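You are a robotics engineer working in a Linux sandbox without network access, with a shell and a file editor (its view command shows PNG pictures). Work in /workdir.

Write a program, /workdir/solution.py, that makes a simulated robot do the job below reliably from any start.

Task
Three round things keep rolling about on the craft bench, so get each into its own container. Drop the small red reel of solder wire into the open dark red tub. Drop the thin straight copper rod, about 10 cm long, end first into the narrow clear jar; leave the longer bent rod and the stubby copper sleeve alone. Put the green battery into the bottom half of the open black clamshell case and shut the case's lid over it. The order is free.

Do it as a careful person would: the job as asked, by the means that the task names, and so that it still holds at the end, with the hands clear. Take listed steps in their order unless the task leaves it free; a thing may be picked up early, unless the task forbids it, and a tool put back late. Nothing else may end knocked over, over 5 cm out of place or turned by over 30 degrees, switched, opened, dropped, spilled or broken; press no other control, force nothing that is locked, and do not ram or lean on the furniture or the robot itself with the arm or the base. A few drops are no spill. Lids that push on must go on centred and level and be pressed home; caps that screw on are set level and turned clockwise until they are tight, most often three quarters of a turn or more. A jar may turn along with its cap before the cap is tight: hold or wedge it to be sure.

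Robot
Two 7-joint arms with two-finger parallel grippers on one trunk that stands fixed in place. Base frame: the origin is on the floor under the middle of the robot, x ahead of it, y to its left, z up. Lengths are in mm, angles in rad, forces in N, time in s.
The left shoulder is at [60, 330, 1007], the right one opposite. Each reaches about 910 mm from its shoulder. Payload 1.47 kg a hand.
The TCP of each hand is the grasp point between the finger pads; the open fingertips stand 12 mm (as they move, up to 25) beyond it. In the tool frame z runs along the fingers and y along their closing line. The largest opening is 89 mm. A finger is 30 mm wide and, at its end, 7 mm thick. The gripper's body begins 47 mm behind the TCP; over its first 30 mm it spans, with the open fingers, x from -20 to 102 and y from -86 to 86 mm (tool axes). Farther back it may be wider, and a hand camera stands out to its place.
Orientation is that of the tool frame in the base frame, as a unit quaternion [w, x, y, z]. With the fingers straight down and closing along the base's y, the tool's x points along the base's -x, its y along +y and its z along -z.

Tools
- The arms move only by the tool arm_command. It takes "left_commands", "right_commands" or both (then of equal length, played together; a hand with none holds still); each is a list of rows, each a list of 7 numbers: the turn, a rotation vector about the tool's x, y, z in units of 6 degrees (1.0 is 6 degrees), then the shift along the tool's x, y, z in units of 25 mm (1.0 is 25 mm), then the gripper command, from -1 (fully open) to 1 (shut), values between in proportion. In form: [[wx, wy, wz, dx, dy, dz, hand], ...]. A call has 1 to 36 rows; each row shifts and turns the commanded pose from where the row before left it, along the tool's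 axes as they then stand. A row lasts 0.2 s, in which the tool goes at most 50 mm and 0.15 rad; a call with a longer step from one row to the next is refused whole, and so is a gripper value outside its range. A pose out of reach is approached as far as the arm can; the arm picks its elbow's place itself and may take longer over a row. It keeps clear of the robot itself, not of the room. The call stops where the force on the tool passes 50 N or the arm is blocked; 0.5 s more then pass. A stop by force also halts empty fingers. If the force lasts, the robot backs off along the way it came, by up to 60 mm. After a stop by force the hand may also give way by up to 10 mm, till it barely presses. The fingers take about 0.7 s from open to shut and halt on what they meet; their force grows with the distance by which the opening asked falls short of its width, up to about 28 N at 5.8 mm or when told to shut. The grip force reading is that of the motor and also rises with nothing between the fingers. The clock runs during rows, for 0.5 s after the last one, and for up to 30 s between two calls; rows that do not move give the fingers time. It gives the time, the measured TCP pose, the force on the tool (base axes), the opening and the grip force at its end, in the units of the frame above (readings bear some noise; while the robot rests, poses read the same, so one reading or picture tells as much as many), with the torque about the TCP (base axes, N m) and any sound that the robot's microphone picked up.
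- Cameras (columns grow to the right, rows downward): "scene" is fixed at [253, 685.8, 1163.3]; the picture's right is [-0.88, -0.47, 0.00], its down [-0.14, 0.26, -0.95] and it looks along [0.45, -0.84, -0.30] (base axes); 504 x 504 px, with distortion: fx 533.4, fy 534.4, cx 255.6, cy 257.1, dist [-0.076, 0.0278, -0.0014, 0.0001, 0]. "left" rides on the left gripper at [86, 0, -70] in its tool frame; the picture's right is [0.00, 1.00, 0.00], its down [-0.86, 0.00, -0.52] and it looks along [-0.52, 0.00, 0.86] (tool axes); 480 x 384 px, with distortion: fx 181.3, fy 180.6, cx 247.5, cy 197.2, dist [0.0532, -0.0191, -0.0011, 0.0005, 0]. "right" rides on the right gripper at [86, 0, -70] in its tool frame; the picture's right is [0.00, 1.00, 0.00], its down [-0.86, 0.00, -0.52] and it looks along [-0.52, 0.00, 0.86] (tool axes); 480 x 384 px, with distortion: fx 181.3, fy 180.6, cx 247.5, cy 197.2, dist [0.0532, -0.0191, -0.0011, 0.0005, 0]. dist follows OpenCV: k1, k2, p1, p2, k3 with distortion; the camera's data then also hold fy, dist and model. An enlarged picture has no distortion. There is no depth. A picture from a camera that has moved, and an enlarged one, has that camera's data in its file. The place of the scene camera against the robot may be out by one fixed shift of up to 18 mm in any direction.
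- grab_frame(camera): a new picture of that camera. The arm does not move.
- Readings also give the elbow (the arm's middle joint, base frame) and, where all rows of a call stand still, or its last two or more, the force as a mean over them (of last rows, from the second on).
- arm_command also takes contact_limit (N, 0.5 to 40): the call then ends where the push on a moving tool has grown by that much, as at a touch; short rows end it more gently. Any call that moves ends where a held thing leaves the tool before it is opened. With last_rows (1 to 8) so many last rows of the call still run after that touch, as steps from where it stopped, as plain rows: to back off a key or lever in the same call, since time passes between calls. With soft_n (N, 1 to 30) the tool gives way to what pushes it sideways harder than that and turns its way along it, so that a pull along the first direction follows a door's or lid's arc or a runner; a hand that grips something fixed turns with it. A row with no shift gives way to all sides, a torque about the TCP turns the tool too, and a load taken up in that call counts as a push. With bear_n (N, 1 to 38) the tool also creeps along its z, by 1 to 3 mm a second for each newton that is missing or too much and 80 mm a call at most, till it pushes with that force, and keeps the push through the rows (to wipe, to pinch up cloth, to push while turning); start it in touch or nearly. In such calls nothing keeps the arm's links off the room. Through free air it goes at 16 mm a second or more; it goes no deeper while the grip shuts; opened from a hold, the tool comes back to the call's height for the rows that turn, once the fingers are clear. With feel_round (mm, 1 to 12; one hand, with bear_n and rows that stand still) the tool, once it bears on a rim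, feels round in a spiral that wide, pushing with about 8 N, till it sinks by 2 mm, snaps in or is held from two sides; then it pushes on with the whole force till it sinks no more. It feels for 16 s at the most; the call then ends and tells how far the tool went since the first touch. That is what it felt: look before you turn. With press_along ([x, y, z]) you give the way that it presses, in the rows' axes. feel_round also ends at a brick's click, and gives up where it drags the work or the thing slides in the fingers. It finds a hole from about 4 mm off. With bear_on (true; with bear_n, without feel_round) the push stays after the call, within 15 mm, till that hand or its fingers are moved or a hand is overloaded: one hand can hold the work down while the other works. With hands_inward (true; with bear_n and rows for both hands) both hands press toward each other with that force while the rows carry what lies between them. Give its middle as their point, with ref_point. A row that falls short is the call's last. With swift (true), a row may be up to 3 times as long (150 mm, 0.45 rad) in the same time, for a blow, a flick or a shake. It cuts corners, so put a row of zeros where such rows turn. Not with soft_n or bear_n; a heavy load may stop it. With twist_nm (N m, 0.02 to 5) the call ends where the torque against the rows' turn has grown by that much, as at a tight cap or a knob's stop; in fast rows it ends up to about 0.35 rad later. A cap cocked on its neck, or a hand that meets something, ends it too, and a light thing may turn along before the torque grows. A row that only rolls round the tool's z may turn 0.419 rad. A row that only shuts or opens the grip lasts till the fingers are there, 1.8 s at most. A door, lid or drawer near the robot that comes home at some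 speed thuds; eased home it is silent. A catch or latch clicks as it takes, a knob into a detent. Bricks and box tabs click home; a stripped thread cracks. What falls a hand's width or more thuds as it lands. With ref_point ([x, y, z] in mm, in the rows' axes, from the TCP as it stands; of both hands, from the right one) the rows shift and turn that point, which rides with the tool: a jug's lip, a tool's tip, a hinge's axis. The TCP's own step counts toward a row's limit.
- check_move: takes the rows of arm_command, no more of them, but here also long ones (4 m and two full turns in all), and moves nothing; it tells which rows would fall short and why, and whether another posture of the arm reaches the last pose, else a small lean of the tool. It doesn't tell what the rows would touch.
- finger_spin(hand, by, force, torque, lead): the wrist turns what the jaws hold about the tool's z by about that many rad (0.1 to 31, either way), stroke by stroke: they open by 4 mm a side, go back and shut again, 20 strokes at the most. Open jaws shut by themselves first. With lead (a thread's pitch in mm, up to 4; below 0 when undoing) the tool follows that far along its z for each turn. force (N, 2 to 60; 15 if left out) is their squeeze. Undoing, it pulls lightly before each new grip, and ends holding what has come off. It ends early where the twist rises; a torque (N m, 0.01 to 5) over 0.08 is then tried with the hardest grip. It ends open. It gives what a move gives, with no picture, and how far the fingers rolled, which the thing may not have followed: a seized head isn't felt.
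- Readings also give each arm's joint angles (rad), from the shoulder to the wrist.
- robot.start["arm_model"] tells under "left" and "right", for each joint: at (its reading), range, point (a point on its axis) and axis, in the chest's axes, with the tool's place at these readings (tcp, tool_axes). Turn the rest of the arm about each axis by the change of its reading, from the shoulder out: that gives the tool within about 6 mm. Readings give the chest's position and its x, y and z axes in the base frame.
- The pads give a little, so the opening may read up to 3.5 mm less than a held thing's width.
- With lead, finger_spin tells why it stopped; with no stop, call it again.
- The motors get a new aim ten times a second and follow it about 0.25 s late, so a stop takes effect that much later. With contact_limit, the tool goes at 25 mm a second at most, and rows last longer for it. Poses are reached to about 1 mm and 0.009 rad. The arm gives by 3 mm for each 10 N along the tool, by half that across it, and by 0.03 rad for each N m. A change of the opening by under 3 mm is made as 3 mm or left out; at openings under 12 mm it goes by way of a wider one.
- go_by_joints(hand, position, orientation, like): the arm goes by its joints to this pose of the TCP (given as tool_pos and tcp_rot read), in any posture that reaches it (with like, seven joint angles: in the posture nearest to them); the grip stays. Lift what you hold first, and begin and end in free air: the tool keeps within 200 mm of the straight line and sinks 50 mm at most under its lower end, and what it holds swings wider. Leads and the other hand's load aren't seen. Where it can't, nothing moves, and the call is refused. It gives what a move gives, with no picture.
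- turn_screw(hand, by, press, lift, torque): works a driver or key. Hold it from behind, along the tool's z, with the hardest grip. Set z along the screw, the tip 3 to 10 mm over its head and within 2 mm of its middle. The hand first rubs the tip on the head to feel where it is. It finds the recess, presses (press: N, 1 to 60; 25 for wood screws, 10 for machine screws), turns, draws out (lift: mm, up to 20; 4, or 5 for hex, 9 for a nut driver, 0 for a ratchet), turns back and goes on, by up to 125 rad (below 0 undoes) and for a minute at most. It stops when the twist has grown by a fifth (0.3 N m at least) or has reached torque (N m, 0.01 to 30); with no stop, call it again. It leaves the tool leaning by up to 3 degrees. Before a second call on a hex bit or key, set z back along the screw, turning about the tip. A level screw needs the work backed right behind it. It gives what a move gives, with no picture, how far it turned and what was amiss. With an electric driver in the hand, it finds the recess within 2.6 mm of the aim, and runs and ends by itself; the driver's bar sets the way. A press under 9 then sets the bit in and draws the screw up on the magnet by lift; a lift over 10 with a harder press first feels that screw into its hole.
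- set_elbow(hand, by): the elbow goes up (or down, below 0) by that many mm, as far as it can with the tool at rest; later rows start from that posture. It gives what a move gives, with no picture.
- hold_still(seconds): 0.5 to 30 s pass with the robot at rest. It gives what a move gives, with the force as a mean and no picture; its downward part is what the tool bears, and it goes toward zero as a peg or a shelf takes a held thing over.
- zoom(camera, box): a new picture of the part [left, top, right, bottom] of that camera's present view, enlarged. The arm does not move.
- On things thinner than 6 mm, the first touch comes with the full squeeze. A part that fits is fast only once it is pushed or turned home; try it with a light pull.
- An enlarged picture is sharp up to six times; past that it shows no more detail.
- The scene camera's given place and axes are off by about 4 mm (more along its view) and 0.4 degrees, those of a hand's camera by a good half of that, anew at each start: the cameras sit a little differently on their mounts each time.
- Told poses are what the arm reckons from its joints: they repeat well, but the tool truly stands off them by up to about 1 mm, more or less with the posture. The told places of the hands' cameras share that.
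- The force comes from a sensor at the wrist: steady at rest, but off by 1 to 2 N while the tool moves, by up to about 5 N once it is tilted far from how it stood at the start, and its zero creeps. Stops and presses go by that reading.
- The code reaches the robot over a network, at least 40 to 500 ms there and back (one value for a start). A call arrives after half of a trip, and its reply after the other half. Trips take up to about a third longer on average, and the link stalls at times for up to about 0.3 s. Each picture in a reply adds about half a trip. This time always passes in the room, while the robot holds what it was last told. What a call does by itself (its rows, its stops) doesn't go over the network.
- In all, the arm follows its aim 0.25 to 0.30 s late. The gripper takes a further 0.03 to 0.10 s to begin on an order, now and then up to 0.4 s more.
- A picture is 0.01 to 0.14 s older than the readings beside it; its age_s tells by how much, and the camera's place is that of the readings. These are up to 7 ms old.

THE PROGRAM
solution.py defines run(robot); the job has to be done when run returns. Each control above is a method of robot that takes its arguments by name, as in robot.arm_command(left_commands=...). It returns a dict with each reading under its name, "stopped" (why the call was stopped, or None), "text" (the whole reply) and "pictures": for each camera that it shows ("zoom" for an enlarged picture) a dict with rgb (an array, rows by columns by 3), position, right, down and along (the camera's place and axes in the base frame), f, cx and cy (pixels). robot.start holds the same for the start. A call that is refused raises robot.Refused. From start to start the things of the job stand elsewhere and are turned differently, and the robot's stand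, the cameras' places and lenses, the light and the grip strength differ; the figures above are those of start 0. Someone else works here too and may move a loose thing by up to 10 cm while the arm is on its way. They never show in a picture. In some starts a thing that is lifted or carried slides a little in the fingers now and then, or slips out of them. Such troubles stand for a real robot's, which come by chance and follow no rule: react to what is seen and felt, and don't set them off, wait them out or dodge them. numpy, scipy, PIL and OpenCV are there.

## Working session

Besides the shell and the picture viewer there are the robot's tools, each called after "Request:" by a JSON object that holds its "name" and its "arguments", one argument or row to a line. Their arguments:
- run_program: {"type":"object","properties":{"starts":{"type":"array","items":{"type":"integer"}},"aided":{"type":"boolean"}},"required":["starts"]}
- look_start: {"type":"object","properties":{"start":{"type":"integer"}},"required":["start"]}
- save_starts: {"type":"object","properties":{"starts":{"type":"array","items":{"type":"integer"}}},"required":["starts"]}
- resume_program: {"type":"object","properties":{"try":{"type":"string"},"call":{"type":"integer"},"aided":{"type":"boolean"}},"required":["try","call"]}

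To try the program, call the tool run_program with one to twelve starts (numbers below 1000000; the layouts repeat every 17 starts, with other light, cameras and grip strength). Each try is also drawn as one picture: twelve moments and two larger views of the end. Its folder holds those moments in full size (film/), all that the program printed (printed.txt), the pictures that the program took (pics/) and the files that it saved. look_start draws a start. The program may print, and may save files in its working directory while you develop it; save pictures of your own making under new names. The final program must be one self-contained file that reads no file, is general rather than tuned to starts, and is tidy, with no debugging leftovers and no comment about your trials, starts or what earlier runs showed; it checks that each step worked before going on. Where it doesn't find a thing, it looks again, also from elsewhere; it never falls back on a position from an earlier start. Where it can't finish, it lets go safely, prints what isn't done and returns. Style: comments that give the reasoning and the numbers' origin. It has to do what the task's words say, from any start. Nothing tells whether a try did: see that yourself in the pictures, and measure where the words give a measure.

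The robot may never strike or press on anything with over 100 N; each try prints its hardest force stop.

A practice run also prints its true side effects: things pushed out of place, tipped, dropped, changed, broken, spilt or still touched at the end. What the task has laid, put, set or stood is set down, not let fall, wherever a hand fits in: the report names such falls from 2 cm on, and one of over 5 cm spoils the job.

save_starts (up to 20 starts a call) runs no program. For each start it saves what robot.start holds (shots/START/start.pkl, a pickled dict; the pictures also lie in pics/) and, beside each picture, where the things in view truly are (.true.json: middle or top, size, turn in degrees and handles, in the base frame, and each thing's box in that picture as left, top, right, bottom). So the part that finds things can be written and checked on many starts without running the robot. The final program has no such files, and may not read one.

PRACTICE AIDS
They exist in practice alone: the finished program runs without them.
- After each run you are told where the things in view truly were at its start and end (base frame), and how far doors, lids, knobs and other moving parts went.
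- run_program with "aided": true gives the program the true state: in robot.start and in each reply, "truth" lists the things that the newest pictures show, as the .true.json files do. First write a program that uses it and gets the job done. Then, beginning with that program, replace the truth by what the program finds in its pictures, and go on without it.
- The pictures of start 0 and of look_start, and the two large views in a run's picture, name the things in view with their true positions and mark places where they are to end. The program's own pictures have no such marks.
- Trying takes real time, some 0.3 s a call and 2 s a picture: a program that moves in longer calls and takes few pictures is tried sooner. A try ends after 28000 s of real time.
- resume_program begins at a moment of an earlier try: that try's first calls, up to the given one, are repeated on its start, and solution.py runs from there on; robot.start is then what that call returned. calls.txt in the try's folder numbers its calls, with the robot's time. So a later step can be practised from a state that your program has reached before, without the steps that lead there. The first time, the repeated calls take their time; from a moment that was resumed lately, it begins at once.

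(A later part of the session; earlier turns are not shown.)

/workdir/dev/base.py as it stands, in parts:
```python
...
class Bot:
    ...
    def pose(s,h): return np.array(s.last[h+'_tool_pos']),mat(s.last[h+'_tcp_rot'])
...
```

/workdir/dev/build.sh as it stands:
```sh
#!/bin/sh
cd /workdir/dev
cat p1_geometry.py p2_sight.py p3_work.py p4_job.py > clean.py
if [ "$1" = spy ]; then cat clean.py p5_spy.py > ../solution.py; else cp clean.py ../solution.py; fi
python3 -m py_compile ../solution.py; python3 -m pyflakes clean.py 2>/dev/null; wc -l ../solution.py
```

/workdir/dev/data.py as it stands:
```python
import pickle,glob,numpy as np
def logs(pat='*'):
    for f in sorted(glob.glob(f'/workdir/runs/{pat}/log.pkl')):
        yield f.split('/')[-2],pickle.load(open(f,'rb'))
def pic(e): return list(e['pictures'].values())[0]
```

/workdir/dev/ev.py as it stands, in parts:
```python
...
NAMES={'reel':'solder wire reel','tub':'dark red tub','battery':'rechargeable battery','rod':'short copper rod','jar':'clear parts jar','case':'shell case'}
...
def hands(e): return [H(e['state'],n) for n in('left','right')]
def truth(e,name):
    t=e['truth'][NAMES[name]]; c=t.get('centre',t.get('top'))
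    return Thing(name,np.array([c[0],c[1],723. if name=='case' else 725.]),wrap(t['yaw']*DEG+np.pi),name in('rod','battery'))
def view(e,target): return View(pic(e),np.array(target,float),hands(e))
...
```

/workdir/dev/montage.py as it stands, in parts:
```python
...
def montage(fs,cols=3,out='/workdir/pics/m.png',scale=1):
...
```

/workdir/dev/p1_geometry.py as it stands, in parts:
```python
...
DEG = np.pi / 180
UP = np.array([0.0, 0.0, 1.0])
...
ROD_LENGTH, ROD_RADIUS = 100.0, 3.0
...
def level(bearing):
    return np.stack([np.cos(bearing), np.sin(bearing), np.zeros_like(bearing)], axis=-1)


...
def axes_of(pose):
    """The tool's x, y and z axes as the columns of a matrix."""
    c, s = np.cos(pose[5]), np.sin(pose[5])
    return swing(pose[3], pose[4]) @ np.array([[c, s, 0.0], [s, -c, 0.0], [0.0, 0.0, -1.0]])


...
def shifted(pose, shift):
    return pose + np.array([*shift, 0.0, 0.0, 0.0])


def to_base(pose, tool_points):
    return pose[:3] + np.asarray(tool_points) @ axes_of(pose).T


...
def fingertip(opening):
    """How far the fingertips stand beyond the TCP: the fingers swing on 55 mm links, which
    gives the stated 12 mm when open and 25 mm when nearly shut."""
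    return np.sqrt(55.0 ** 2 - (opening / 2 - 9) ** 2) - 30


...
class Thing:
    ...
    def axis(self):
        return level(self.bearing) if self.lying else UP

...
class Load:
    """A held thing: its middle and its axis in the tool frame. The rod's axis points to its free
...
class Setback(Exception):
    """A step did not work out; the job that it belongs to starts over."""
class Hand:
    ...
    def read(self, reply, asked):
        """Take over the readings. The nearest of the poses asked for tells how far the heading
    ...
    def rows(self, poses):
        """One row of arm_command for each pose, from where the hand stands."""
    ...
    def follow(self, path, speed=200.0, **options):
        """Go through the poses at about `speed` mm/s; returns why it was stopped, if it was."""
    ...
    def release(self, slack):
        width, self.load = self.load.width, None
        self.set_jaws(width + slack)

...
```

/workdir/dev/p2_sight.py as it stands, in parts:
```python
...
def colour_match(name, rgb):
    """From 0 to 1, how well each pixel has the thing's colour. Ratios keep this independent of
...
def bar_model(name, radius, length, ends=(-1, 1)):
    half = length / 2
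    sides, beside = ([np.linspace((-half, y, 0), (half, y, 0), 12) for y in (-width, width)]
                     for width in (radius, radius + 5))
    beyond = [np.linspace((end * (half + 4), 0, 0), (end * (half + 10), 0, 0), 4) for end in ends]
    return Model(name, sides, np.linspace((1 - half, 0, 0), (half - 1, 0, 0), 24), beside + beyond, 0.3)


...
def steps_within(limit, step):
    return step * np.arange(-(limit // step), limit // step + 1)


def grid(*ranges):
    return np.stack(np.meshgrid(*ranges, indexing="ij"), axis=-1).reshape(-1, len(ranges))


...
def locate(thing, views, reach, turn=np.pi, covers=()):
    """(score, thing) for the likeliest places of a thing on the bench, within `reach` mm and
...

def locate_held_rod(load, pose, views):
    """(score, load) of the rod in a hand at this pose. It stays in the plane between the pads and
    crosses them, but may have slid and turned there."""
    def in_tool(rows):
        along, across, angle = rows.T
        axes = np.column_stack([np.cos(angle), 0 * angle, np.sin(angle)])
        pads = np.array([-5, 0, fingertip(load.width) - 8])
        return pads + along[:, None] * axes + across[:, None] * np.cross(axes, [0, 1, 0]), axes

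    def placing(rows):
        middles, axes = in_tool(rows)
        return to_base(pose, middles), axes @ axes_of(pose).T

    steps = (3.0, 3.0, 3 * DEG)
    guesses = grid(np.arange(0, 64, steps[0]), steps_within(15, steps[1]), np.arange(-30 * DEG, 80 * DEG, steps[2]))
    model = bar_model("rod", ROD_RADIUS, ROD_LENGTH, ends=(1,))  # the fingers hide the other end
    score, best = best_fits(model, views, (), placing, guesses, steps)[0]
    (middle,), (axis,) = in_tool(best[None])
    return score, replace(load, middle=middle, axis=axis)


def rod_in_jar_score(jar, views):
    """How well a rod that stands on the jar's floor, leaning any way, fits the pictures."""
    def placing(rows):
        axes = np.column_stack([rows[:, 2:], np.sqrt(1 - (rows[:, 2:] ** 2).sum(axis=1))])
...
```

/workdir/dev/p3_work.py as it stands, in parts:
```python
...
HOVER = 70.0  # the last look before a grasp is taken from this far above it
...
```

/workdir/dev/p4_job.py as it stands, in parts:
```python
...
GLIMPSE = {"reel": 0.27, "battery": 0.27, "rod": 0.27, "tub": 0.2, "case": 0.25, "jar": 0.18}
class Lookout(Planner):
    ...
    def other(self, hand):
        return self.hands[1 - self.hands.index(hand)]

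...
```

```bash
cd /workdir; cat dev/p4_job.py; cat dev/p5_spy.py; cat dev/ev.py
```

```text
# ---------------------------------------------------------------------------------------------
# Keeping track of the bench
# ---------------------------------------------------------------------------------------------

# The hands look from (ahead, aside), this high above the bench and leaning forward so that their
# cameras face down. The later lookouts see behind the containers and out to the sides.
LOOKOUTS = ((500, 200), (630, 130), (420, 420))
LOOKOUT_HEIGHT, LOOKOUT_LEAN = 280.0, 40 * DEG
SURVEY_BOXES = ((10, 30, 250, 222), (230, 30, 470, 222))  # the picture above the fingers, in two halves
NUDGE = 130.0  # a thing may be moved by 100 mm, and then roll a little
ASTRAY = 16.0  # a thing seen this far from its place has moved: twice the cameras' worst error
# Least scores for a thing anywhere on the bench: between what it gets in full view, and what the
# things that look most like it get.
LEAST_SCORE = {"reel": 0.6, "battery": 0.6, "rod": 0.75, "tub": 0.55, "case": 0.62, "jar": 0.3}
# Enough for a half hidden thing in its known place.
GLIMPSE = {"reel": 0.27, "battery": 0.27, "rod": 0.27, "tub": 0.2, "case": 0.25, "jar": 0.18}


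class Lookout(Planner):
    """Moves the cameras about, and keeps the places of the things up to date."""

    def __init__(self, robot):
        super().__init__()
        self.robot = robot
        self.hands = [Hand(robot, "left"), Hand(robot, "right")]

    def other(self, hand):
        return self.hands[1 - self.hands.index(hand)]

    def zoom(self, hand, box, target):
        reply = self.robot.zoom(camera=hand.name, box=[int(edge) for edge in box])
        return View(reply["pictures"]["zoom"], target, self.hands)

    def look(self, hand, point, radius):
        return self.zoom(hand, hand.box_round(point, radius), point)

    def covers(self):
        return [hull for name in ("tub", "case") if name in self.things for hull in self.things[name].hulls()]

    def park(self, hand, pose):
        """Take an empty hand to a pose high above the bench."""
        if self.bench is not None:
            if np.allclose(hand.pose, pose, atol=(3, 3, 3, 0.05, 0.05, 0.05)):
                return
            path = self.route(hand.pose, pose, hand.balls())
            if hand.can_follow(path):
                return hand.move(path, 240)
            hand.follow([shifted(hand.pose, UP * max(0, pose[2] - hand.pose[2]))])
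        hand.go_by_joints(pose)

    def stand_by(self, hand, *things):
        """Take the idle hand to the side of the things, which leaves the other's body and arm
        100 mm of room, and turn its camera toward the last of them."""
        aside = hand.side * (max(hand.side * thing.foot[1] for thing in things) + 290)
        place = [things[-1].foot[0] - 210, aside, self.bench + LOOKOUT_HEIGHT + 50]
        self.park(hand, shifted(leaning(-hand.side * 40 * DEG, 52 * DEG), place))

    def survey(self, ahead, aside):
        """For each hand, pictures of all that it sees from this lookout. Until the bench has been
        seen, the hands stay as high as the shoulders."""
        height = self.hands[0].shoulder[2] if self.bench is None else self.bench + LOOKOUT_HEIGHT
        # The hand that is farther in has to make room first.
        for hand in sorted(self.hands, key=lambda hand: hand.side * hand.pose[1]):
            self.park(hand, shifted(leaning(0.0, LOOKOUT_LEAN), [ahead, hand.side * aside, height]))
        middle = np.array([ahead + 200, 0, height - LOOKOUT_HEIGHT])
        cameras = [[self.zoom(hand, box, middle) for box in SURVEY_BOXES] for hand in self.hands]
        if self.bench is None:
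            self.bench = bench_height(*cameras, highest=height - 60)
        return cameras

    def find(self, name, cameras):
        """Look for a thing in a survey, first near its last place; tells whether it was found."""
        searches = [(Thing(name, np.array([*cameras[0][0].eye[:1] + 200, 0, self.bench])), 560, LEAST_SCORE[name])]
        if name in self.things:
            searches.insert(0, (self.things[name], NUDGE, 0.45 if name in CONTAINER else LEAST_SCORE[name]))
        for start, reach, least in searches:
            if name == "jar":
                # Glass is too faint for one wide picture: both together name the likely places,
                # and close-ups of each decide.
                likely = locate(start, cameras[0] + cameras[1], reach)[:3]
                sightings = ([locate(jar, [self.look(hand, jar.middle, 70)], 12)[0] for hand in self.hands]
                             for _, jar in likely)
            else:
                postures = {"reel": (False, True)}.get(name, (name in CONTAINER,))
                covers = self.covers() if name in CONTAINER else ()
                sightings = [[locate(replace(start, lying=lying), views, reach, covers=covers)[0]
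                              for lying in postures for views in cameras]]
            for fits in sightings:
                score, best = max(fits, key=lambda fit: fit[0])
                if score >= least:
                    # The cameras' errors are independent, so their mean is better than either.
                    feet = [thing.foot for good, thing in fits
                            if good >= 0.8 * score and np.linalg.norm(thing.foot - best.foot) < ASTRAY]
                    self.things[name] = replace(best, foot=np.mean(feet, axis=0))
                    return True
        return False

    def has_moved(self, name, views, covers=()):
        """Compare a thing's place with fresh pictures, and take over a new one if it fits them
        clearly better. Returns whether it did, and the thing as these pictures show it."""
        known = self.things[name]
        score, here = locate(known, views, 0.6 * ASTRAY, 12 * DEG, covers)[0]
        rival, there = locate(known, views, NUDGE, np.pi, covers)[0]
        if rival > score + 0.1 and rival > 1.5 * GLIMPSE[name]:
            self.things[name] = there
            return True, there
        if score < GLIMPSE[name]:
            raise Setback(f"the {name} is no longer to be seen")
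        return False, here

    def container_has_moved(self, name):
        views = [self.look(hand, self.things[name].middle, 190) for hand in self.hands]
        return self.has_moved(name, views)[0]

    def is_inside(self, name, cameras):
        """Whether the pictures show a thing in its container."""
        container = self.things[CONTAINER[name]]
        if name == "rod":
            # It takes both cameras to tell a rod in the jar from one behind it.
            return rod_in_jar_score(container, [self.look(hand, container.middle, 80) for hand in self.hands]) > 0.5
        for lying, views in product((True, False) if name == "reel" else (True,), cameras):
            score, thing = locate(Thing(name, container.foot + UP * FLOOR, 0.0, lying), views, CASE_LENGTH / 2)[0]
            if score > GLIMPSE[name] and container.distance(thing.middle) < 0:
                return True
        return False


# ---------------------------------------------------------------------------------------------
# The job
# ---------------------------------------------------------------------------------------------

# The rod comes last: the hand lies almost on its side for it, and needs the room that the reel,
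# the battery and the open lid take up.
STEPS = {"reel": "the reel is not in the tub", "battery": "the battery is not in the case",
         "lid": "the case is not shut", "rod": "the rod is not in the jar"}
ATTEMPTS = 6  # for each step
# How far above its release pose a load is clear of the container's rim.
ABOVE_RIM = {"reel": 85.0, "battery": 55.0, "rod": 100.0}


class Job(Lookout):
    def __init__(self, robot):
        super().__init__(robot)
        self.done = set()
        self.lid_pushed = False

    def work(self):
        """Look the bench over and do one step, until all are done or have had their attempts."""
        attempts = dict.fromkeys(STEPS, 0)
        for _ in range(ATTEMPTS * len(STEPS)):
            try:
                missing = self.take_stock()
                possible = [step for step in STEPS if step not in self.done and attempts[step] < ATTEMPTS
                            and not missing & {step, CONTAINER.get(step, "case")}
                            and (step != "lid" or "battery" in self.done)]
                if not possible:
                    break
                # After two failures the other steps get their turn: they may clear the way.
                step = min(possible, key=lambda step: attempts[step] // 2)
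                attempts[step] += 1
                self.shut_lid() if step == "lid" else self.transfer(step)
            except (Setback, self.robot.Refused) as trouble:
                print(f"Starting over: {trouble}")
                self.let_go()
        for step, lack in STEPS.items():
            if step not in self.done:
                print(f"Not done: {lack}.")

    def take_stock(self):
        """Find all that is still needed, from further lookouts if need be, and note what is in
        its container. Returns the names of what could not be found."""
        loose = [name for name in CONTAINER if name not in self.done]
        missing = {*loose, *(CONTAINER[name] for name in loose)} | ({"case"} if "lid" not in self.done else set())
        for lookout in LOOKOUTS:
            cameras = self.survey(*lookout)
            for name in (*CONTAINER.values(), *CONTAINER):
                if name not in missing:
                    continue
                if CONTAINER.get(name) in self.things and self.is_inside(name, cameras):
                    self.finish(name)
                # A lid that was pushed part of the way no longer looks like the open case's.
                if name in self.done or self.find(name, cameras) or (name == "case" and self.lid_pushed):
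                    missing.remove(name)
            if not missing:
                break
        return missing

    def finish(self, name):
        self.done.add(name)
        self.things.pop(name, None)

    def transfer(self, name):
        thing, container = self.things[name], self.things[CONTAINER[name]]
        for _, hand, style, release in self.transfers(self.hands, thing)[:16]:
            self.stand_by(self.other(hand), thing, container)
            grasp, load = self.grasp(thing, style)
            approach = self.route(hand.pose, shifted(grasp, UP * HOVER), hand_balls(load.width + style.slack))
            carry = self.route(grasp, shifted(release, UP * ABOVE_RIM[name]),
                               np.vstack([hand_balls(load.width), load.balls()]), skip=(name,))
            if hand.can_follow(approach + carry + [release]):
                break
        else:
            raise Setback(f"neither hand can take the {name} to the {container.name}")
        hand.opening = load.width + style.slack
        hand.move(approach)
        self.pick_up(hand, name, style)
        self.insert_rod(hand) if name == "rod" else self.set_down(hand)

    def pick_up(self, hand, name, style):
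        view = self.look(hand, self.things[name].middle, 100)
        moved, self.things[name] = self.has_moved(name, [view], self.covers())
        if moved:
            raise Setback(f"the {name} has moved")
        grasp, load = self.grasp(self.things[name], style)
        hand.move([shifted(grasp, UP * HOVER)])
        # The pictures give the bench's height to within 10 mm; the fingers feel the rest.
        touched = hand.feel(shifted(grasp, -18 * UP))
        error = hand.pose[2] - grasp[2]
        if not touched or error > 12:
            raise Setback(f"the fingers did not come down on the bench beside the {name}")
        load.origin[2] += error
        hand.move([load.origin])
        hand.set_jaws(0)
        if abs(hand.width - load.width) > 4:  # the pads give by up to 3.5 mm
            hand.set_jaws(load.width + style.slack)
            raise Setback(f"the fingers missed the {name}")
        hand.load = load
        self.bench += error
        for thing in self.things.values():
            thing.foot[2] = self.bench
        hand.move([shifted(hand.pose, UP * CLUTTER)], 100)

    def carry(self, hand, above, margin):
        """Carry the load to `above(release pose)`; returns the release pose. Of equal ones that
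        is taken which turns the hand least."""
        options = [(cost + 0.05 * abs(pose[5] - hand.pose[5]) / DEG, pose)
                   for cost, pose in self.releases(hand, hand.load)]
        for _, release in cheapest(options)[:12]:
            path = self.route(hand.pose, above(release), hand.balls(), (hand.load.name,), margin)
            if hand.can_follow(path + [release]):
                hand.move(path, 100)
                return release
        raise Setback(f"the {CONTAINER[hand.load.name]} is out of reach")

    def set_down(self, hand):
        """Lower the reel or the battery into its container, by touch, and let go of it there."""
        name, container = hand.load.name, CONTAINER[hand.load.name]
        for _ in range(3):
            release = self.carry(hand, lambda pose: shifted(pose, UP * ABOVE_RIM[name]), 14)
            if self.container_has_moved(container):
                continue
            touched = hand.feel(shifted(release, -15 * UP))
            # A touch far too early is the load on the rim. The battery has to meet the floor; the
            # tub is too deep for that, and the reel drops the last 2 cm.
            arrived = hand.pose[2] < release[2] + 15 and (touched or name == "reel")
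            if not self.container_has_moved(container) and arrived:
                break
            hand.move([shifted(hand.pose, UP * (release[2] + ABOVE_RIM[name] - hand.pose[2]))], 100)
        else:
            raise Setback(f"the {name} did not go into the {container}")
        if touched and name == "reel":
            hand.move([shifted(hand.pose, UP * 3)])  # the opening fingers must not lever on the rim
        hand.release(8 if name == "reel" else 12)
        hand.move([shifted(hand.pose, UP * 110)])
        if self.is_inside(name, [[self.look(hand, self.things[container].middle, 100)]]):
            self.finish(name)

    def sight_rod(self, hand):
        """See from the side how the rod sits in the fingers and where the jar is; returns how far
        the rod's tip is off the jar's axis."""
        view = self.look(self.other(hand), self.things["jar"].foot + UP * JAR_HEIGHT, 150)
        _, seen = self.has_moved("jar", [view])
        # Shifting the camera until it shows the jar in its place takes its error out of the rod's.
        jar = self.things["jar"]
        view.eye += jar.foot - seen.foot
        score, load = locate_held_rod(hand.load, hand.pose, [view])
        if score < GLIMPSE["rod"]:
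            raise Setback("the rod is not to be seen in the fingers")
        hand.load = load
        return np.linalg.norm((to_base(hand.pose, load.free_end) - jar.foot)[:2])

    def insert_rod(self, hand):
        """A rod that misses would tip the light jar without being felt, so the other hand watches
        it above the mouth and again when it is a third of the way in."""
        def entry(release, height):
            return placed(release, hand.load.free_end, self.things["jar"].foot + UP * (JAR_HEIGHT + height))

        for _ in range(5):
            release = self.carry(hand, lambda pose: entry(pose, 30), 25)
            aimed, at_mouth = hand.pose, entry(release, 0)
            if self.sight_rod(hand) > 5:  # a third of the 15 mm that the mouth leaves round the rod
                continue
            blocked = hand.feel(at_mouth) or hand.feel(at_mouth + (release - at_mouth) / 3)
            if not blocked and self.sight_rod(hand) < JAR_MOUTH_RADIUS - ROD_RADIUS:
                break
            hand.move([aimed], 60)
        else:
            raise Setback("the rod did not go into the jar")
        if hand.feel(release):
            hand.move([shifted(hand.pose, UP * 3)])
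        hand.release(14)
        hand.move([shifted(hand.pose, UP * 40)], 100)

    def shut_lid(self):
        case = self.things["case"]
        for _, hand, arc in self.lid_pushes(self.hands)[:12]:
            self.stand_by(self.other(hand), case)
            approach = self.route(hand.pose, shifted(arc[0], UP * 80), hand_balls(0))
            if hand.can_follow(approach + arc):
                break
        else:
            raise Setback("neither hand can get behind the lid")
        hand.opening = 0
        hand.move(approach)
        if not self.lid_pushed and self.container_has_moved("case"):
            raise Setback("the case has moved")
        self.lid_pushed = True
        # The lid swings with under 1 N, so 8 N means that something is in the way.
        if hand.feel(arc[0]) or hand.follow(arc, 25, contact_limit=8):
            raise Setback("the hand met something on its way round the hinge")
        touched = hand.feel(shifted(hand.pose, -18 * UP), speed=5, force=5)
        gap = lowest_fingertip(hand.pose, 0) - (self.bench + CASE_HEIGHT + LID_DEPTH)
        hand.move([shifted(hand.pose, UP * 60)], 100)
        # The bench's height is known to 3 mm, counting the mat that it may have been felt on.
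        if not touched or abs(gap) > 4:
            raise Setback("the lid did not come to rest on the case")
        case.lid = 0.0
        self.done.add("lid")

    def let_go(self):
        """Lay a held thing down, by touch, where it came from."""
        for hand in self.hands:
            if hand.load:
                origin = hand.load.origin
                hand.follow(self.route(hand.pose, shifted(origin, UP * HOVER), hand.balls(), (hand.load.name,)), 100)
                hand.follow([shifted(hand.pose, UP * (origin[2] - 10 - hand.pose[2]))], 25, contact_limit=3)
                hand.release(13)


def run(robot):
    Job(robot).work()


import pickle, time, inspect
NAMES={'reel':'solder wire reel','tub':'dark red tub','battery':'rechargeable battery','rod':'short copper rod','jar':'clear parts jar','case':'shell case'}
class Spy:
    """logs every call; the truth is only printed, never used"""
    def __init__(s,robot):
        s.r=robot; s.start=robot.start; s.Refused=robot.Refused; s.truth={}; s.n=0; s.log=[]; s.last=robot.start; s.note(robot.start,'start',{})
    def note(s,r,name,kw):
        if 'left_tool_pos' in r: s.last=r
        for t in r.get('truth',[]):
            o=s.truth.get(t['name']); s.truth[t['name']]=t
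            if o and 'centre' in t and np.linalg.norm(np.subtract(o['centre'],t['centre']))>3 and 'lid' not in t['name'] and min(np.linalg.norm(np.subtract(t['centre'],s.last[h+'_tool_pos']))/(75 if 'rod' in t['name'] else 40)+10*(s.last[h+'_grip_force']<10)+10*(s.last[h+'_gripper_width']<2) for h in('left','right'))>1:
                say('   MOVED',t['name'],o['centre'],'->',t['centre'],t.get('yaw'),t.get('tilt'))
        if r.get('stopped') and 'as much as was asked' not in r['stopped']: print('   STOPPED',s.n,r['stopped'])
        if r.get('heard'): say('   HEARD',r['heard'])
        if r.get('pictures'): s.log.append(dict(n=s.n,tag=[f.function for f in inspect.stack(0)[2:9]],kw=kw,pictures=r['pictures'],truth=dict(s.truth),state={k:v for k,v in s.last.items() if k not in('pictures','truth','text','arm_model')}))
    def __getattr__(s,name):
        def call(**kw):
            s.n+=1; r=getattr(s.r,name)(**kw); s.note(r,name,kw); return r
        return call
SPY=None; NOTES=[]
def say(*a): NOTES.append(f"{SPY.n if SPY else 0} "+' '.join(map(str,a)))
def err(t):
    T=SPY.truth.get(NAMES[t.name])
    if not T: return np.round(t.foot[:2])
    return np.round(t.foot[:2]-T.get('centre',T.get('top'))[:2]).astype(int)
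_locate=locate
def locate(thing,views,reach,*a,**k):
    r=_locate(thing,views,reach,*a,**k); s,t=r[0]
    far=max([s2 for s2,t2 in r if np.linalg.norm(t2.foot-t.foot)>ASTRAY],default=0)
    say(' loc',inspect.stack(0)[1].function,t.name,'lying' if t.lying else '',len(views),int(reach),f'{s:.2f} next {far:.2f}',err(t),round(t.bearing/DEG)); return r
_held=locate_held_rod
def locate_held_rod(load,pose,views):
    s,l=_held(load,pose,views); T=SPY.truth.get(NAMES['rod'])
    say(' held',f'{s:.2f}','tip change',np.round(l.free_end-load.free_end),'angle',round(np.arctan2(l.axis[2],l.axis[0])/DEG),'err',np.round(to_base(pose,l.middle)-T['centre']) if T else '',T and (T['yaw'],T['tilt'])); return s,l
_injar=rod_in_jar_score
def rod_in_jar_score(j,v):
    s=_injar(j,v); say(' injar',round(s,2)); return s
_feel=Hand.feel
def feel(self,goal,*a,**k):
    t=_feel(self,goal,*a,**k); say(' feel',inspect.stack(0)[1].function,self.name,t,'dz',round(self.pose[2]-goal[2],1),'tip',round(lowest_fingertip(self.pose,self.width),1),'w',self.width,np.round(self.pose[3:]/DEG)); return t
Hand.feel=feel
_cf=Hand.can_follow
def cf(self,path):
    r=_cf(self,path)
    if not r: say(' cannot',inspect.stack(0)[1].function,self.name,np.round(path[-1][:3]),np.round(path[-1][3:]/DEG))
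    return r
Hand.can_follow=cf
_lg=Job.let_go
def lg(self):
    import sys; say('SETBACK',sys.exc_info()[1]); _lg(self)
Job.let_go=lg
def run(robot):
    global SPY
    SPY=Spy(robot)
    try: Job(SPY).work()
    finally:
        pickle.dump(SPY.log,open('log.pkl','wb')); open('notes.txt','w').write('\n'.join(NOTES)+'\n')
import sys,time; sys.path.insert(0,'/workdir/dev')
from data import *; from montage import montage
exec(open('/workdir/dev/p1_geometry.py').read()+open('/workdir/dev/p2_sight.py').read())
np.set_printoptions(suppress=True,linewidth=200,precision=2)
NAMES={'reel':'solder wire reel','tub':'dark red tub','battery':'rechargeable battery','rod':'short copper rod','jar':'clear parts jar','case':'shell case'}
class H:
    def __init__(s,st,n):
        w,x,y,z=st[n+'_tcp_rot']; s.pose=pose_from(np.array(st[n+'_tool_pos']),Rotation.from_quat([x,y,z,w]).as_matrix(),0); s.width=st[n+'_gripper_width']; s.name=n
def hands(e): return [H(e['state'],n) for n in('left','right')]
def truth(e,name):
    t=e['truth'][NAMES[name]]; c=t.get('centre',t.get('top'))
    return Thing(name,np.array([c[0],c[1],723. if name=='case' else 725.]),wrap(t['yaw']*DEG+np.pi),name in('rod','battery'))
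def view(e,target): return View(pic(e),np.array(target,float),hands(e))
def overlay(v,model,middle,axis,gamma=0.8):
    im=(255*(v.rgb/255)**gamma).astype(np.uint8)
    across=unit(np.cross(UP if model.name=='case' else v.eye-middle,axis)); F=np.stack([axis,across,np.cross(axis,across)])
    for parts,c in ((model.curves,(0,255,255)),([model.inside],(255,255,0)),(model.outside,(255,0,255))):
        for part in parts:
            for u in v.pixels(middle+part@F): cv2.circle(im,tuple(int(x) for x in np.clip(u*16,-1e5,1e5).round()),12,c,-1,cv2.LINE_AA,4)
    return im
def entry(log,n): return [e for e in log if e['n']==n][0]
```

```bash
cd /workdir; cat dev/t11.py; cat dev/data.py; cat dev/montage.py; cat runs/010_start6/notes.txt | tail -80
```

```text
exec(open('/workdir/dev/ev.py').read())
for name,log in logs('010*'):
    for e in log:
        if 'sight_rod' in e['tag']:
            jar=truth(e,'jar'); v=view(e,jar.foot+UP*92); h=[h for h in hands(e) if h.name!=e['kw']['camera']][0]
            s,J=locate(jar,[v],10)[0]; f=locate(jar,[v],130); fa=max([s for s,t in f if np.linalg.norm(t.foot-jar.foot)>16],default=0)
            off=[locate(replace(jar,foot=jar.foot+d),[v],10)[0][0] for d in ([60,0,0],[-60,0,0],[0,60,0],[0,-60,0],[0,90,0],[0,-90,0])]
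            v.eye+=jar.foot-J.foot
            s2,l=locate_held_rod(Load('rod',None,None,6,None),h.pose,[v]); T=e['truth'][NAMES['rod']]
            print(name,e['n'],f'jar {s:.2f} false {fa:.2f} off {max(off):.2f}',(J.foot-jar.foot)[:2],f'rod {s2:.2f}',to_base(h.pose,l.middle)-T['centre'],round(np.arctan2(l.axis[2],l.axis[0])/DEG),T['tilt'])
import pickle,glob,numpy as np
def logs(pat='*'):
    for f in sorted(glob.glob(f'/workdir/runs/{pat}/log.pkl')):
        yield f.split('/')[-2],pickle.load(open(f,'rb'))
def pic(e): return list(e['pictures'].values())[0]
import sys,glob
from PIL import Image, ImageDraw
def montage(fs,cols=3,out='/workdir/pics/m.png',scale=1):
    ims=[Image.open(f) if isinstance(f,str) else Image.fromarray(f) for f in fs]
    ims=[i.resize((int(i.size[0]*scale),int(i.size[1]*scale)),Image.LANCZOS) for i in ims] if scale!=1 else ims
    W=max(i.size[0] for i in ims);H=max(i.size[1] for i in ims)
    M=Image.new('RGB',(W*cols,H*((len(ims)+cols-1)//cols)))
    for k,im in enumerate(ims):
        M.paste(im,((k%cols)*W,(k//cols)*H))
        if isinstance(fs[k],str): ImageDraw.Draw(M).text(((k%cols)*W+3,(k//cols)*H+3),'/'.join(fs[k].split('/')[-3::2]),fill=(255,255,0))
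    M.save(out)
if __name__=='__main__':
    montage(sys.argv[3:],int(sys.argv[1]),scale=float(sys.argv[2]))
98  loc find rod lying 2 130 0.93 next 0.59 [3 0] 0
98  loc find rod lying 2 130 0.92 next 0.61 [ 0 -3] 1
103  loc has_moved rod lying 1 130 0.89 next 0.60 [1 1] 0
105  feel pick_up left True dz 18.0 tip 725.2 w 30.4 [17. -0.  1.]
111  loc has_moved jar  1 130 0.47 next 0.19 [ 1 -2] 0
111  held 0.56 tip change [-46.  -0.  76.] angle 68 err [47. -7.  4.] (-104.0, 90)
114  loc has_moved jar  1 130 0.42 next 0.17 [-1 -2] 0
114  held 0.58 tip change [-86.  -0.   6.] angle 119 err [ 75. -11. -25.] (-9.0, 40)
114 SETBACK the jar is out of reach
125  loc find jar  4 130 0.38 next 0.20 [ 2 -1] 0
126  loc <genexpr> jar  1 12 0.40 next 0.00 [4 0] 0
127  loc <genexpr> jar  1 12 0.45 next 0.12 [-1 -2] 0
129  injar 0.13
129  loc find rod lying 2 130 0.93 next 0.61 [3 0] 1
129  loc find rod lying 2 130 0.92 next 0.61 [-1 -3] 0
134  loc has_moved rod lying 1 130 0.89 next 0.58 [1 1] 0
136  feel pick_up left True dz 18.1 tip 725.2 w 29.9 [17. -0.  0.]
142  loc has_moved jar  1 130 0.44 next 0.21 [ 1 -2] 0
142  held 0.55 tip change [-45.  -0.  84.] angle 68 err [53. -7.  1.] (-129.0, 90)
145  loc has_moved jar  1 130 0.41 next 0.17 [ 1 -2] 0
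145  held 0.58 tip change [-85.  -0.   5.] angle 119 err [ 75. -11. -33.] (-9.0, 40)
145 SETBACK the jar is out of reach
156  loc find jar  4 130 0.39 next 0.20 [ 1 -1] 0
157  loc <genexpr> jar  1 12 0.40 next 0.00 [3 0] 0
158  loc <genexpr> jar  1 12 0.46 next 0.12 [-1 -2] 0
160  injar 0.13
160  loc find rod lying 2 130 0.94 next 0.61 [3 0] 0
160  loc find rod lying 2 130 0.91 next 0.55 [-1 -3] 0
165  loc has_moved rod lying 1 130 0.89 next 0.58 [1 1] 0
167  feel pick_up left True dz 17.9 tip 725.2 w 29.9 [17.  0.  0.]
173  loc has_moved jar  1 130 0.45 next 0.21 [ 1 -2] 0
173  held 0.56 tip change [-46.   0.  79.] angle 68 err [50. -7.  1.] (-92.0, 90)
176  loc has_moved jar  1 130 0.44 next 0.17 [ 1 -2] 0
176  held 0.57 tip change [-88.  -0.  12.] angle 118 err [ 80. -11. -34.] (-9.0, 40)
176 SETBACK the jar is out of reach
187  loc find jar  4 130 0.39 next 0.20 [ 0 -1] 0
188  loc <genexpr> jar  1 12 0.41 next 0.00 [3 1] 0
189  loc <genexpr> jar  1 12 0.45 next 0.11 [-1 -2] 0
191  injar 0.13
191  loc find rod lying 2 130 0.93 next 0.60 [2 1] 1
191  loc find rod lying 2 130 0.91 next 0.58 [-1 -3] 0
196  loc has_moved rod lying 1 130 0.89 next 0.58 [1 1] 0
198  feel pick_up left True dz 18.2 tip 725.4 w 29.9 [17.  0.  0.]
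204  loc has_moved jar  1 130 0.43 next 0.23 [ 1 -3] 0
204  held 0.56 tip change [-46.  -0.  75.] angle 68 err [46. -5.  3.] (-164.0, 90)
207  loc has_moved jar  1 130 0.41 next 0.17 [ 0 -3] 0
207  held 0.58 tip change [-87.  -0.  10.] angle 119 err [ 76. -10. -28.] (-8.0, 40)
207 SETBACK the jar is out of reach
218  loc find jar  4 130 0.39 next 0.21 [ 1 -1] 0
219  loc <genexpr> jar  1 12 0.39 next 0.00 [4 0] 0
220  loc <genexpr> jar  1 12 0.45 next 0.12 [-1 -2] 0
222  injar 0.14
222  loc find rod lying 2 130 0.93 next 0.58 [4 1] 1
222  loc find rod lying 2 130 0.91 next 0.60 [ 0 -2] 0
227  loc has_moved rod lying 1 130 0.89 next 0.58 [1 1] 0
229  feel pick_up left True dz 17.7 tip 725.0 w 29.9 [17. -0.  0.]
235  loc has_moved jar  1 130 0.44 next 0.20 [ 0 -2] 0
235  held 0.56 tip change [-46.   0.  78.] angle 68 err [48. -7.  1.] (-84.0, 90)
238  loc has_moved jar  1 130 0.42 next 0.16 [ 1 -2] 0
238  held 0.57 tip change [-79.  -0.  -4.] angle 119 err [ 64.  -9. -22.] (-8.0, 40)
238 SETBACK the jar is out of reach
249  loc find jar  4 130 0.40 next 0.18 [ 0 -1] 0
250  loc <genexpr> jar  1 12 0.39 next 0.00 [4 0] 0
251  loc <genexpr> jar  1 12 0.45 next 0.13 [-1 -1] 0
253  injar 0.13
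253  loc find rod lying 2 130 0.93 next 0.59 [3 0] 0
253  loc find rod lying 2 130 0.92 next 0.61 [-1 -3] 0
258  loc has_moved rod lying 1 130 0.90 next 0.62 [1 0] 0
260  feel pick_up left True dz 18.1 tip 725.2 w 29.9 [17.  0. -0.]
266  loc has_moved jar  1 130 0.45 next 0.18 [ 1 -3] 0
266  held 0.56 tip change [-46.   0.  77.] angle 67 err [48. -6.  3.] (152.0, 90)
269  loc has_moved jar  1 130 0.43 next 0.16 [ 1 -2] 0
269  held 0.58 tip change [-79.  -0.  -2.] angle 119 err [ 64.  -8. -22.] (-8.0, 40)
269 SETBACK the jar is out of reach
280  loc find jar  4 130 0.39 next 0.19 [ 1 -1] 0
281  loc <genexpr> jar  1 12 0.39 next 0.00 [3 1] 0
282  loc <genexpr> jar  1 12 0.45 next 0.12 [-1 -1] 0
284  injar 0.13
284  loc find rod lying 2 130 0.94 next 0.58 [3 1] 0
284  loc find rod lying 2 130 0.91 next 0.61 [-1 -2] 0
```

```bash
cd /workdir; cat > dev/t12.py <<'E'
exec(open('/workdir/dev/ev.py').read())
ims=[]
for name,log in logs('010*'):
    es=[e for e in log if 'sight_rod' in e['tag']]
    print(name,[e['n'] for e in es])
    for e in es[:2]:
        jar=truth(e,'jar'); v=view(e,jar.foot+UP*92)
        ims.append(v.rgb.astype(np.uint8)); c=colour_match('rod',v.rgb); ims.append((np.dstack([c,c,c])*255).astype(np.uint8))
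montage(ims,4)
E
python3 dev/t12.py
```

```text
010_start6 [111, 114, 142, 145, 173, 176, 204, 207, 235, 238, 266, 269]
010_start7 [80, 109, 138, 167, 195, 223]
```

View /workdir/pics/m.png

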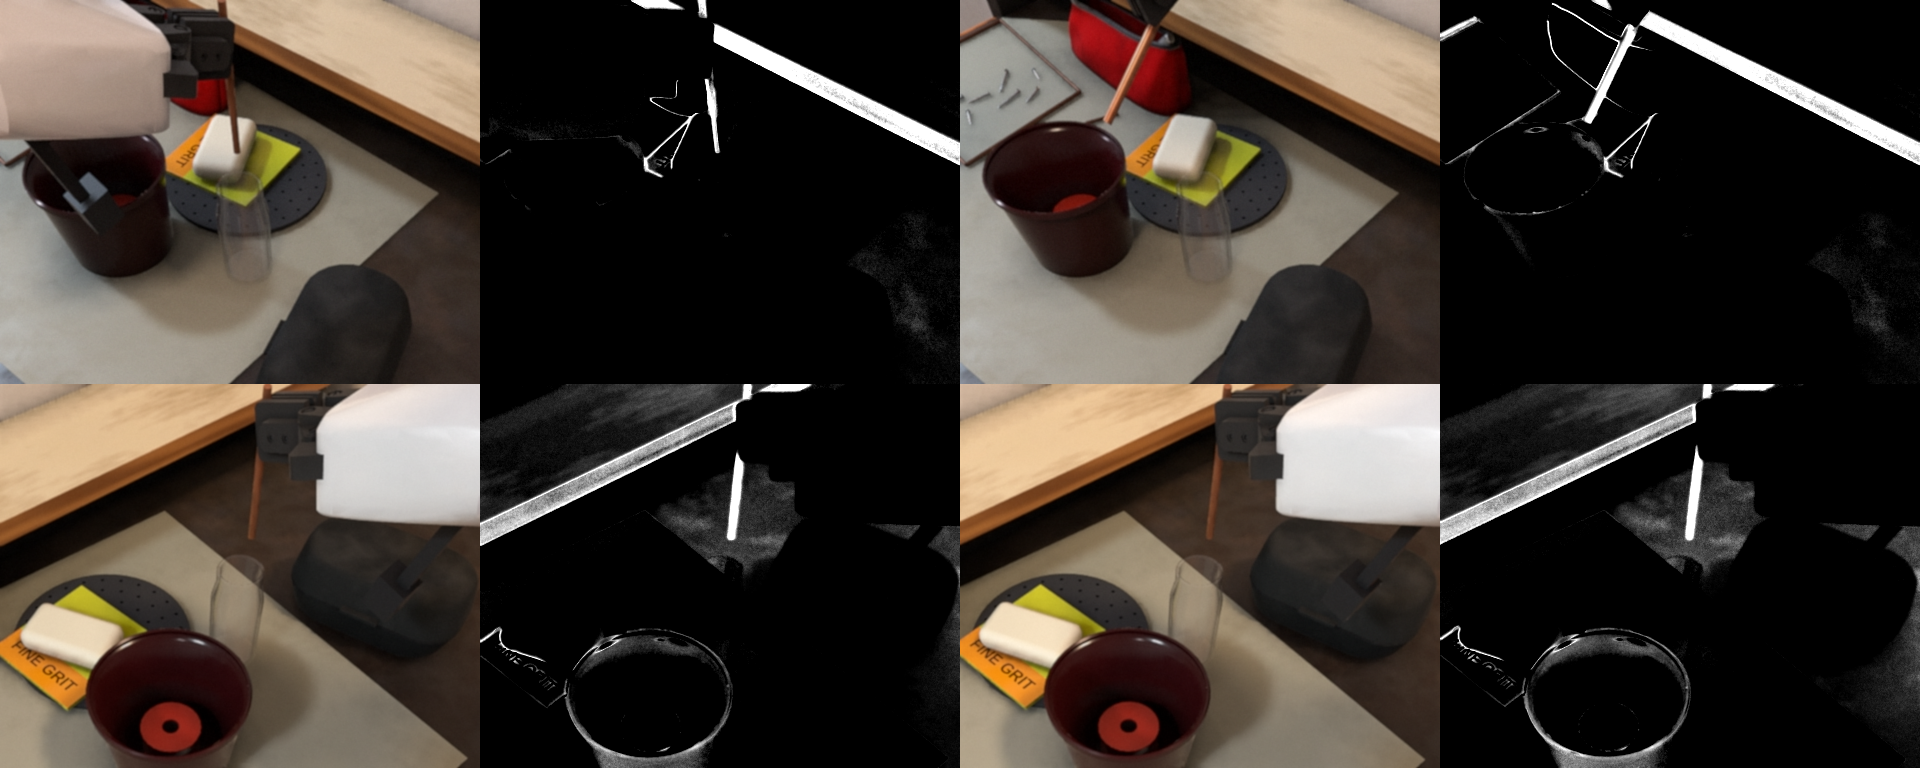

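```bash
cd /workdir; python3 - <<'E'
import re
p='dev/p2_sight.py'; s=open(p).read()
a=s.index('def locate_held_rod'); b=s.index('def rod_in_jar_score')
s=s[:a]+'''def locate_held_rod(load, pose, views):
    """(score, load) of the rod in a hand at this pose. It stays in the plane between the pads and
    crosses them, but may have slid and turned there. Only its free half is matched: the fingers
    hide most of the other."""
    def in_tool(rows):
        along, across, angle = rows.T
        axes = np.column_stack([np.cos(angle), 0 * angle, np.sin(angle)])
        pads = np.array([-5, 0, fingertip(load.width) - 8])
        return pads + along[:, None] * axes + across[:, None] * np.cross(axes, [0, 1, 0]), axes

    def placing(rows):
        middles, axes = in_tool(rows)
        return to_base(pose, middles + axes * ROD_LENGTH / 4), axes @ axes_of(pose).T

    steps = (3.0, 3.0, 3 * DEG)
    angles = np.arctan2(load.axis[2], load.axis[0]) + steps_within(45 * DEG, steps[2])
    guesses = grid(np.arange(9, 58, steps[0]), steps_within(12, steps[1]), angles)
    model = bar_model("rod", ROD_RADIUS, ROD_LENGTH / 2, ends=(1,))
    score, best = best_fits(model, views, (), placing, guesses, steps)[0]
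    (middle,), (axis,) = in_tool(best[None])
    return score, replace(load, middle=middle, axis=axis)


'''+s[b:]
open(p,'w').write(s)
E
cat > dev/t11.py <<'E'
exec(open('/workdir/dev/ev.py').read())
_bf=best_fits
LAST=[]
def best_fits(*a):
    r=_bf(*a); LAST[:]=r; return r
for name,log in logs(sys.argv[1]):
    for e in log:
        if 'sight_rod' in e['tag']:
            jar=truth(e,'jar'); v=view(e,jar.foot+UP*92); h=[h for h in hands(e) if h.name!=e['kw']['camera']][0]
            s,J=locate(jar,[v],10)[0]; f=locate(jar,[v],130); fa=max([s for s,t in f if np.linalg.norm(t.foot-jar.foot)>16],default=0)
            off=[locate(replace(jar,foot=jar.foot+d),[v],10)[0][0] for d in ([60,0,0],[-60,0,0],[0,60,0],[0,-60,0],[0,90,0],[0,-90,0])]
            v.eye+=jar.foot-J.foot
            s2,l=locate_held_rod(Load('rod',None,level(17*DEG)[[0,2,1]],6,None),h.pose,[v]); T=e['truth'][NAMES['rod']]
            print(name,e['n'],f'jar {s:.2f} false {fa:.2f} off {max(off):.2f}',(J.foot-jar.foot)[:2],f'rod {s2:.2f}',to_base(h.pose,l.middle)-T['centre'],round(np.arctan2(l.axis[2],l.axis[0])/DEG),T['tilt'],[(round(s,2),int(b[0]),int(b[1]),int(b[2]/DEG)) for s,b in LAST[:5]])
E
python3 dev/t11.py '010*'
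```

```text
010_start6 111 jar 0.50 false 0.27 off 0.21 [ 1.32 -2.72] rod 0.88 [-4.28 -0.    2.6 ] 18 90 [(0.88, 30, 2, 18), (0.82, 34, 3, 18), (0.81, 30, 7, 13), (0.76, 28, 0, 21), (0.76, 37, 5, 16)]
010_start6 114 jar 0.44 false 0.30 off 0.18 [ 1.   -2.72] rod 0.91 [ 0.12 -0.14  3.69] 16 40 [(0.91, 31, 6, 16), (0.84, 32, 1, 20), (0.84, 30, 1, 21), (0.73, 20, 12, 8), (0.71, 37, 7, 14)]
010_start6 142 jar 0.51 false 0.26 off 0.21 [ 1.   -2.72] rod 0.88 [-2.77  0.59  2.55] 17 90 [(0.88, 31, 5, 17), (0.83, 32, 0, 21), (0.79, 37, 5, 17), (0.76, 28, 9, 13), (0.74, 37, 0, 22)]
010_start6 145 jar 0.45 false 0.31 off 0.17 [ 1.  -2.4] rod 0.90 [-0.29  0.02  2.84] 17 40 [(0.9, 31, 5, 17), (0.84, 37, 6, 16), (0.83, 33, 1, 21), (0.78, 37, 1, 21), (0.71, 23, 0, 23)]
010_start6 173 jar 0.51 false 0.27 off 0.21 [ 1.   -2.72] rod 0.85 [-4.07  0.3   2.47] 18 90 [(0.85, 29, 3, 18), (0.8, 29, 0, 21), (0.77, 34, 2, 18), (0.76, 34, 4, 17), (0.69, 25, 9, 12)]
010_start6 176 jar 0.46 false 0.32 off 0.18 [ 1.   -2.72] rod 0.90 [-1.44  0.15  2.19] 17 40 [(0.9, 31, 4, 17), (0.82, 30, 10, 12), (0.8, 30, 0, 22), (0.74, 37, 7, 14), (0.73, 21, 11, 8)]
010_start6 204 jar 0.49 false 0.28 off 0.20 [ 1.   -2.72] rod 0.89 [-3.39  1.11  2.02] 18 90 [(0.89, 30, 4, 18), (0.83, 30, 0, 21), (0.83, 34, 4, 18), (0.79, 34, 0, 21), (0.66, 25, 0, 24)]
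010_start6 207 jar 0.45 false 0.31 off 0.17 [ 1.   -2.72] rod 0.93 [-0.51  0.23  3.03] 17 40 [(0.93, 30, 5, 17), (0.87, 34, 5, 17), (0.85, 30, 1, 21), (0.73, 22, 1, 23), (0.7, 19, 12, 8)]
010_start6 235 jar 0.50 false 0.26 off 0.20 [ 0.68 -2.72] rod 0.84 [-3.7  -0.24  3.07] 18 90 [(0.84, 28, 3, 18), (0.77, 28, 7, 14), (0.74, 34, 3, 18), (0.66, 29, -2, 24), (0.66, 25, 1, 21)]
010_start6 238 jar 0.46 false 0.32 off 0.17 [ 1.  -2.4] rod 0.90 [-1.02 -0.05  2.22] 17 40 [(0.9, 30, 6, 16), (0.84, 31, 1, 21), (0.83, 34, 4, 18), (0.72, 20, 12, 9), (0.71, 21, 1, 23)]
010_start6 266 jar 0.49 false 0.28 off 0.20 [ 1.   -2.72] rod 0.84 [-3.39  1.29  1.23] 19 90 [(0.84, 31, 3, 18), (0.8, 30, 0, 21), (0.79, 34, 4, 18), (0.76, 34, 0, 21), (0.63, 43, 5, 17)]
010_start6 269 jar 0.44 false 0.29 off 0.18 [ 1.   -2.72] rod 0.92 [-0.87  0.68  2.56] 17 40 [(0.92, 31, 5, 17), (0.84, 31, 1, 22), (0.77, 28, 2, 22), (0.72, 37, 4, 18), (0.71, 17, 11, 9)]
010_start7 80 jar 0.44 false 0.28 off 0.21 [ 0.6 -6.6] rod 0.82 [ 2.45  1.29 -0.48] 15 90 [(0.82, 36, 10, 15), (0.81, 37, 7, 18), (0.76, 40, 8, 18), (0.71, 43, 6, 19), (0.64, 43, -1, 25)]
010_start7 109 jar 0.43 false 0.30 off 0.18 [ 1.92 -5.92] rod 0.77 [ 0.59  1.43 -1.75] 16 90 [(0.77, 37, 9, 16), (0.72, 34, 13, 11), (0.71, 39, 2, 22), (0.71, 45, 9, 16), (0.67, 47, 4, 20)]
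010_start7 138 jar 0.43 false 0.24 off 0.18 [ 2.28 -5.28] rod 0.75 [-0.49  1.04 -1.58] 18 90 [(0.75, 39, 7, 17), (0.74, 38, 10, 15), (0.72, 45, 9, 15), (0.69, 47, 4, 19), (0.64, 41, -1, 25)]
010_start7 167 jar 0.47 false 0.23 off 0.20 [-0.04 -6.28] rod 0.73 [ 2.67  0.88 -1.79] 18 90 [(0.73, 38, 9, 18), (0.71, 44, 10, 16), (0.7, 40, 7, 20), (0.62, 49, 4, 21), (0.62, 37, 2, 25)]
010_start7 195 jar 0.43 false 0.33 off 0.18 [ 0.6  -5.92] rod 0.73 [ 1.75  0.83 -2.68] 19 90 [(0.73, 40, 8, 18), (0.71, 46, 8, 18), (0.7, 47, 6, 20), (0.66, 41, 1, 24), (0.61, 48, -1, 26)]
010_start7 223 jar 0.44 false 0.32 off 0.19 [ 0.6  -6.28] rod 0.83 [ 2.8  -0.01 -4.35] 19 91 [(0.83, 41, 10, 18), (0.78, 43, 4, 23), (0.78, 46, 8, 19), (0.74, 37, 15, 12), (0.71, 49, 4, 23)]
```

```bash
cd /workdir; python3 - <<'E'
p='dev/p4_job.py'; s=open(p).read()
s=s.replace('"case": 0.62, "jar": 0.3}','"case": 0.73, "jar": 0.33}')
s=s.replace('"case": 0.25, "jar": 0.18}','"case": 0.25, "jar": 0.24}')
s=s.replace('''        if score < GLIMPSE["rod"]:
            raise Setback("the rod is not to be seen in the fingers")''','''        if score < 0.45:  # it gets 0.7 or more in full view
            raise Setback("the rod is not to be seen in the fingers")''')
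s=s.replace('''                hand.release(13)

''','''                hand.release(13)
                hand.follow([shifted(hand.pose, UP * HOVER)], 100)

''')
open(p,'w').write(s)
E
dev/build.sh spy
```

```text
1237 ../solution.py
```

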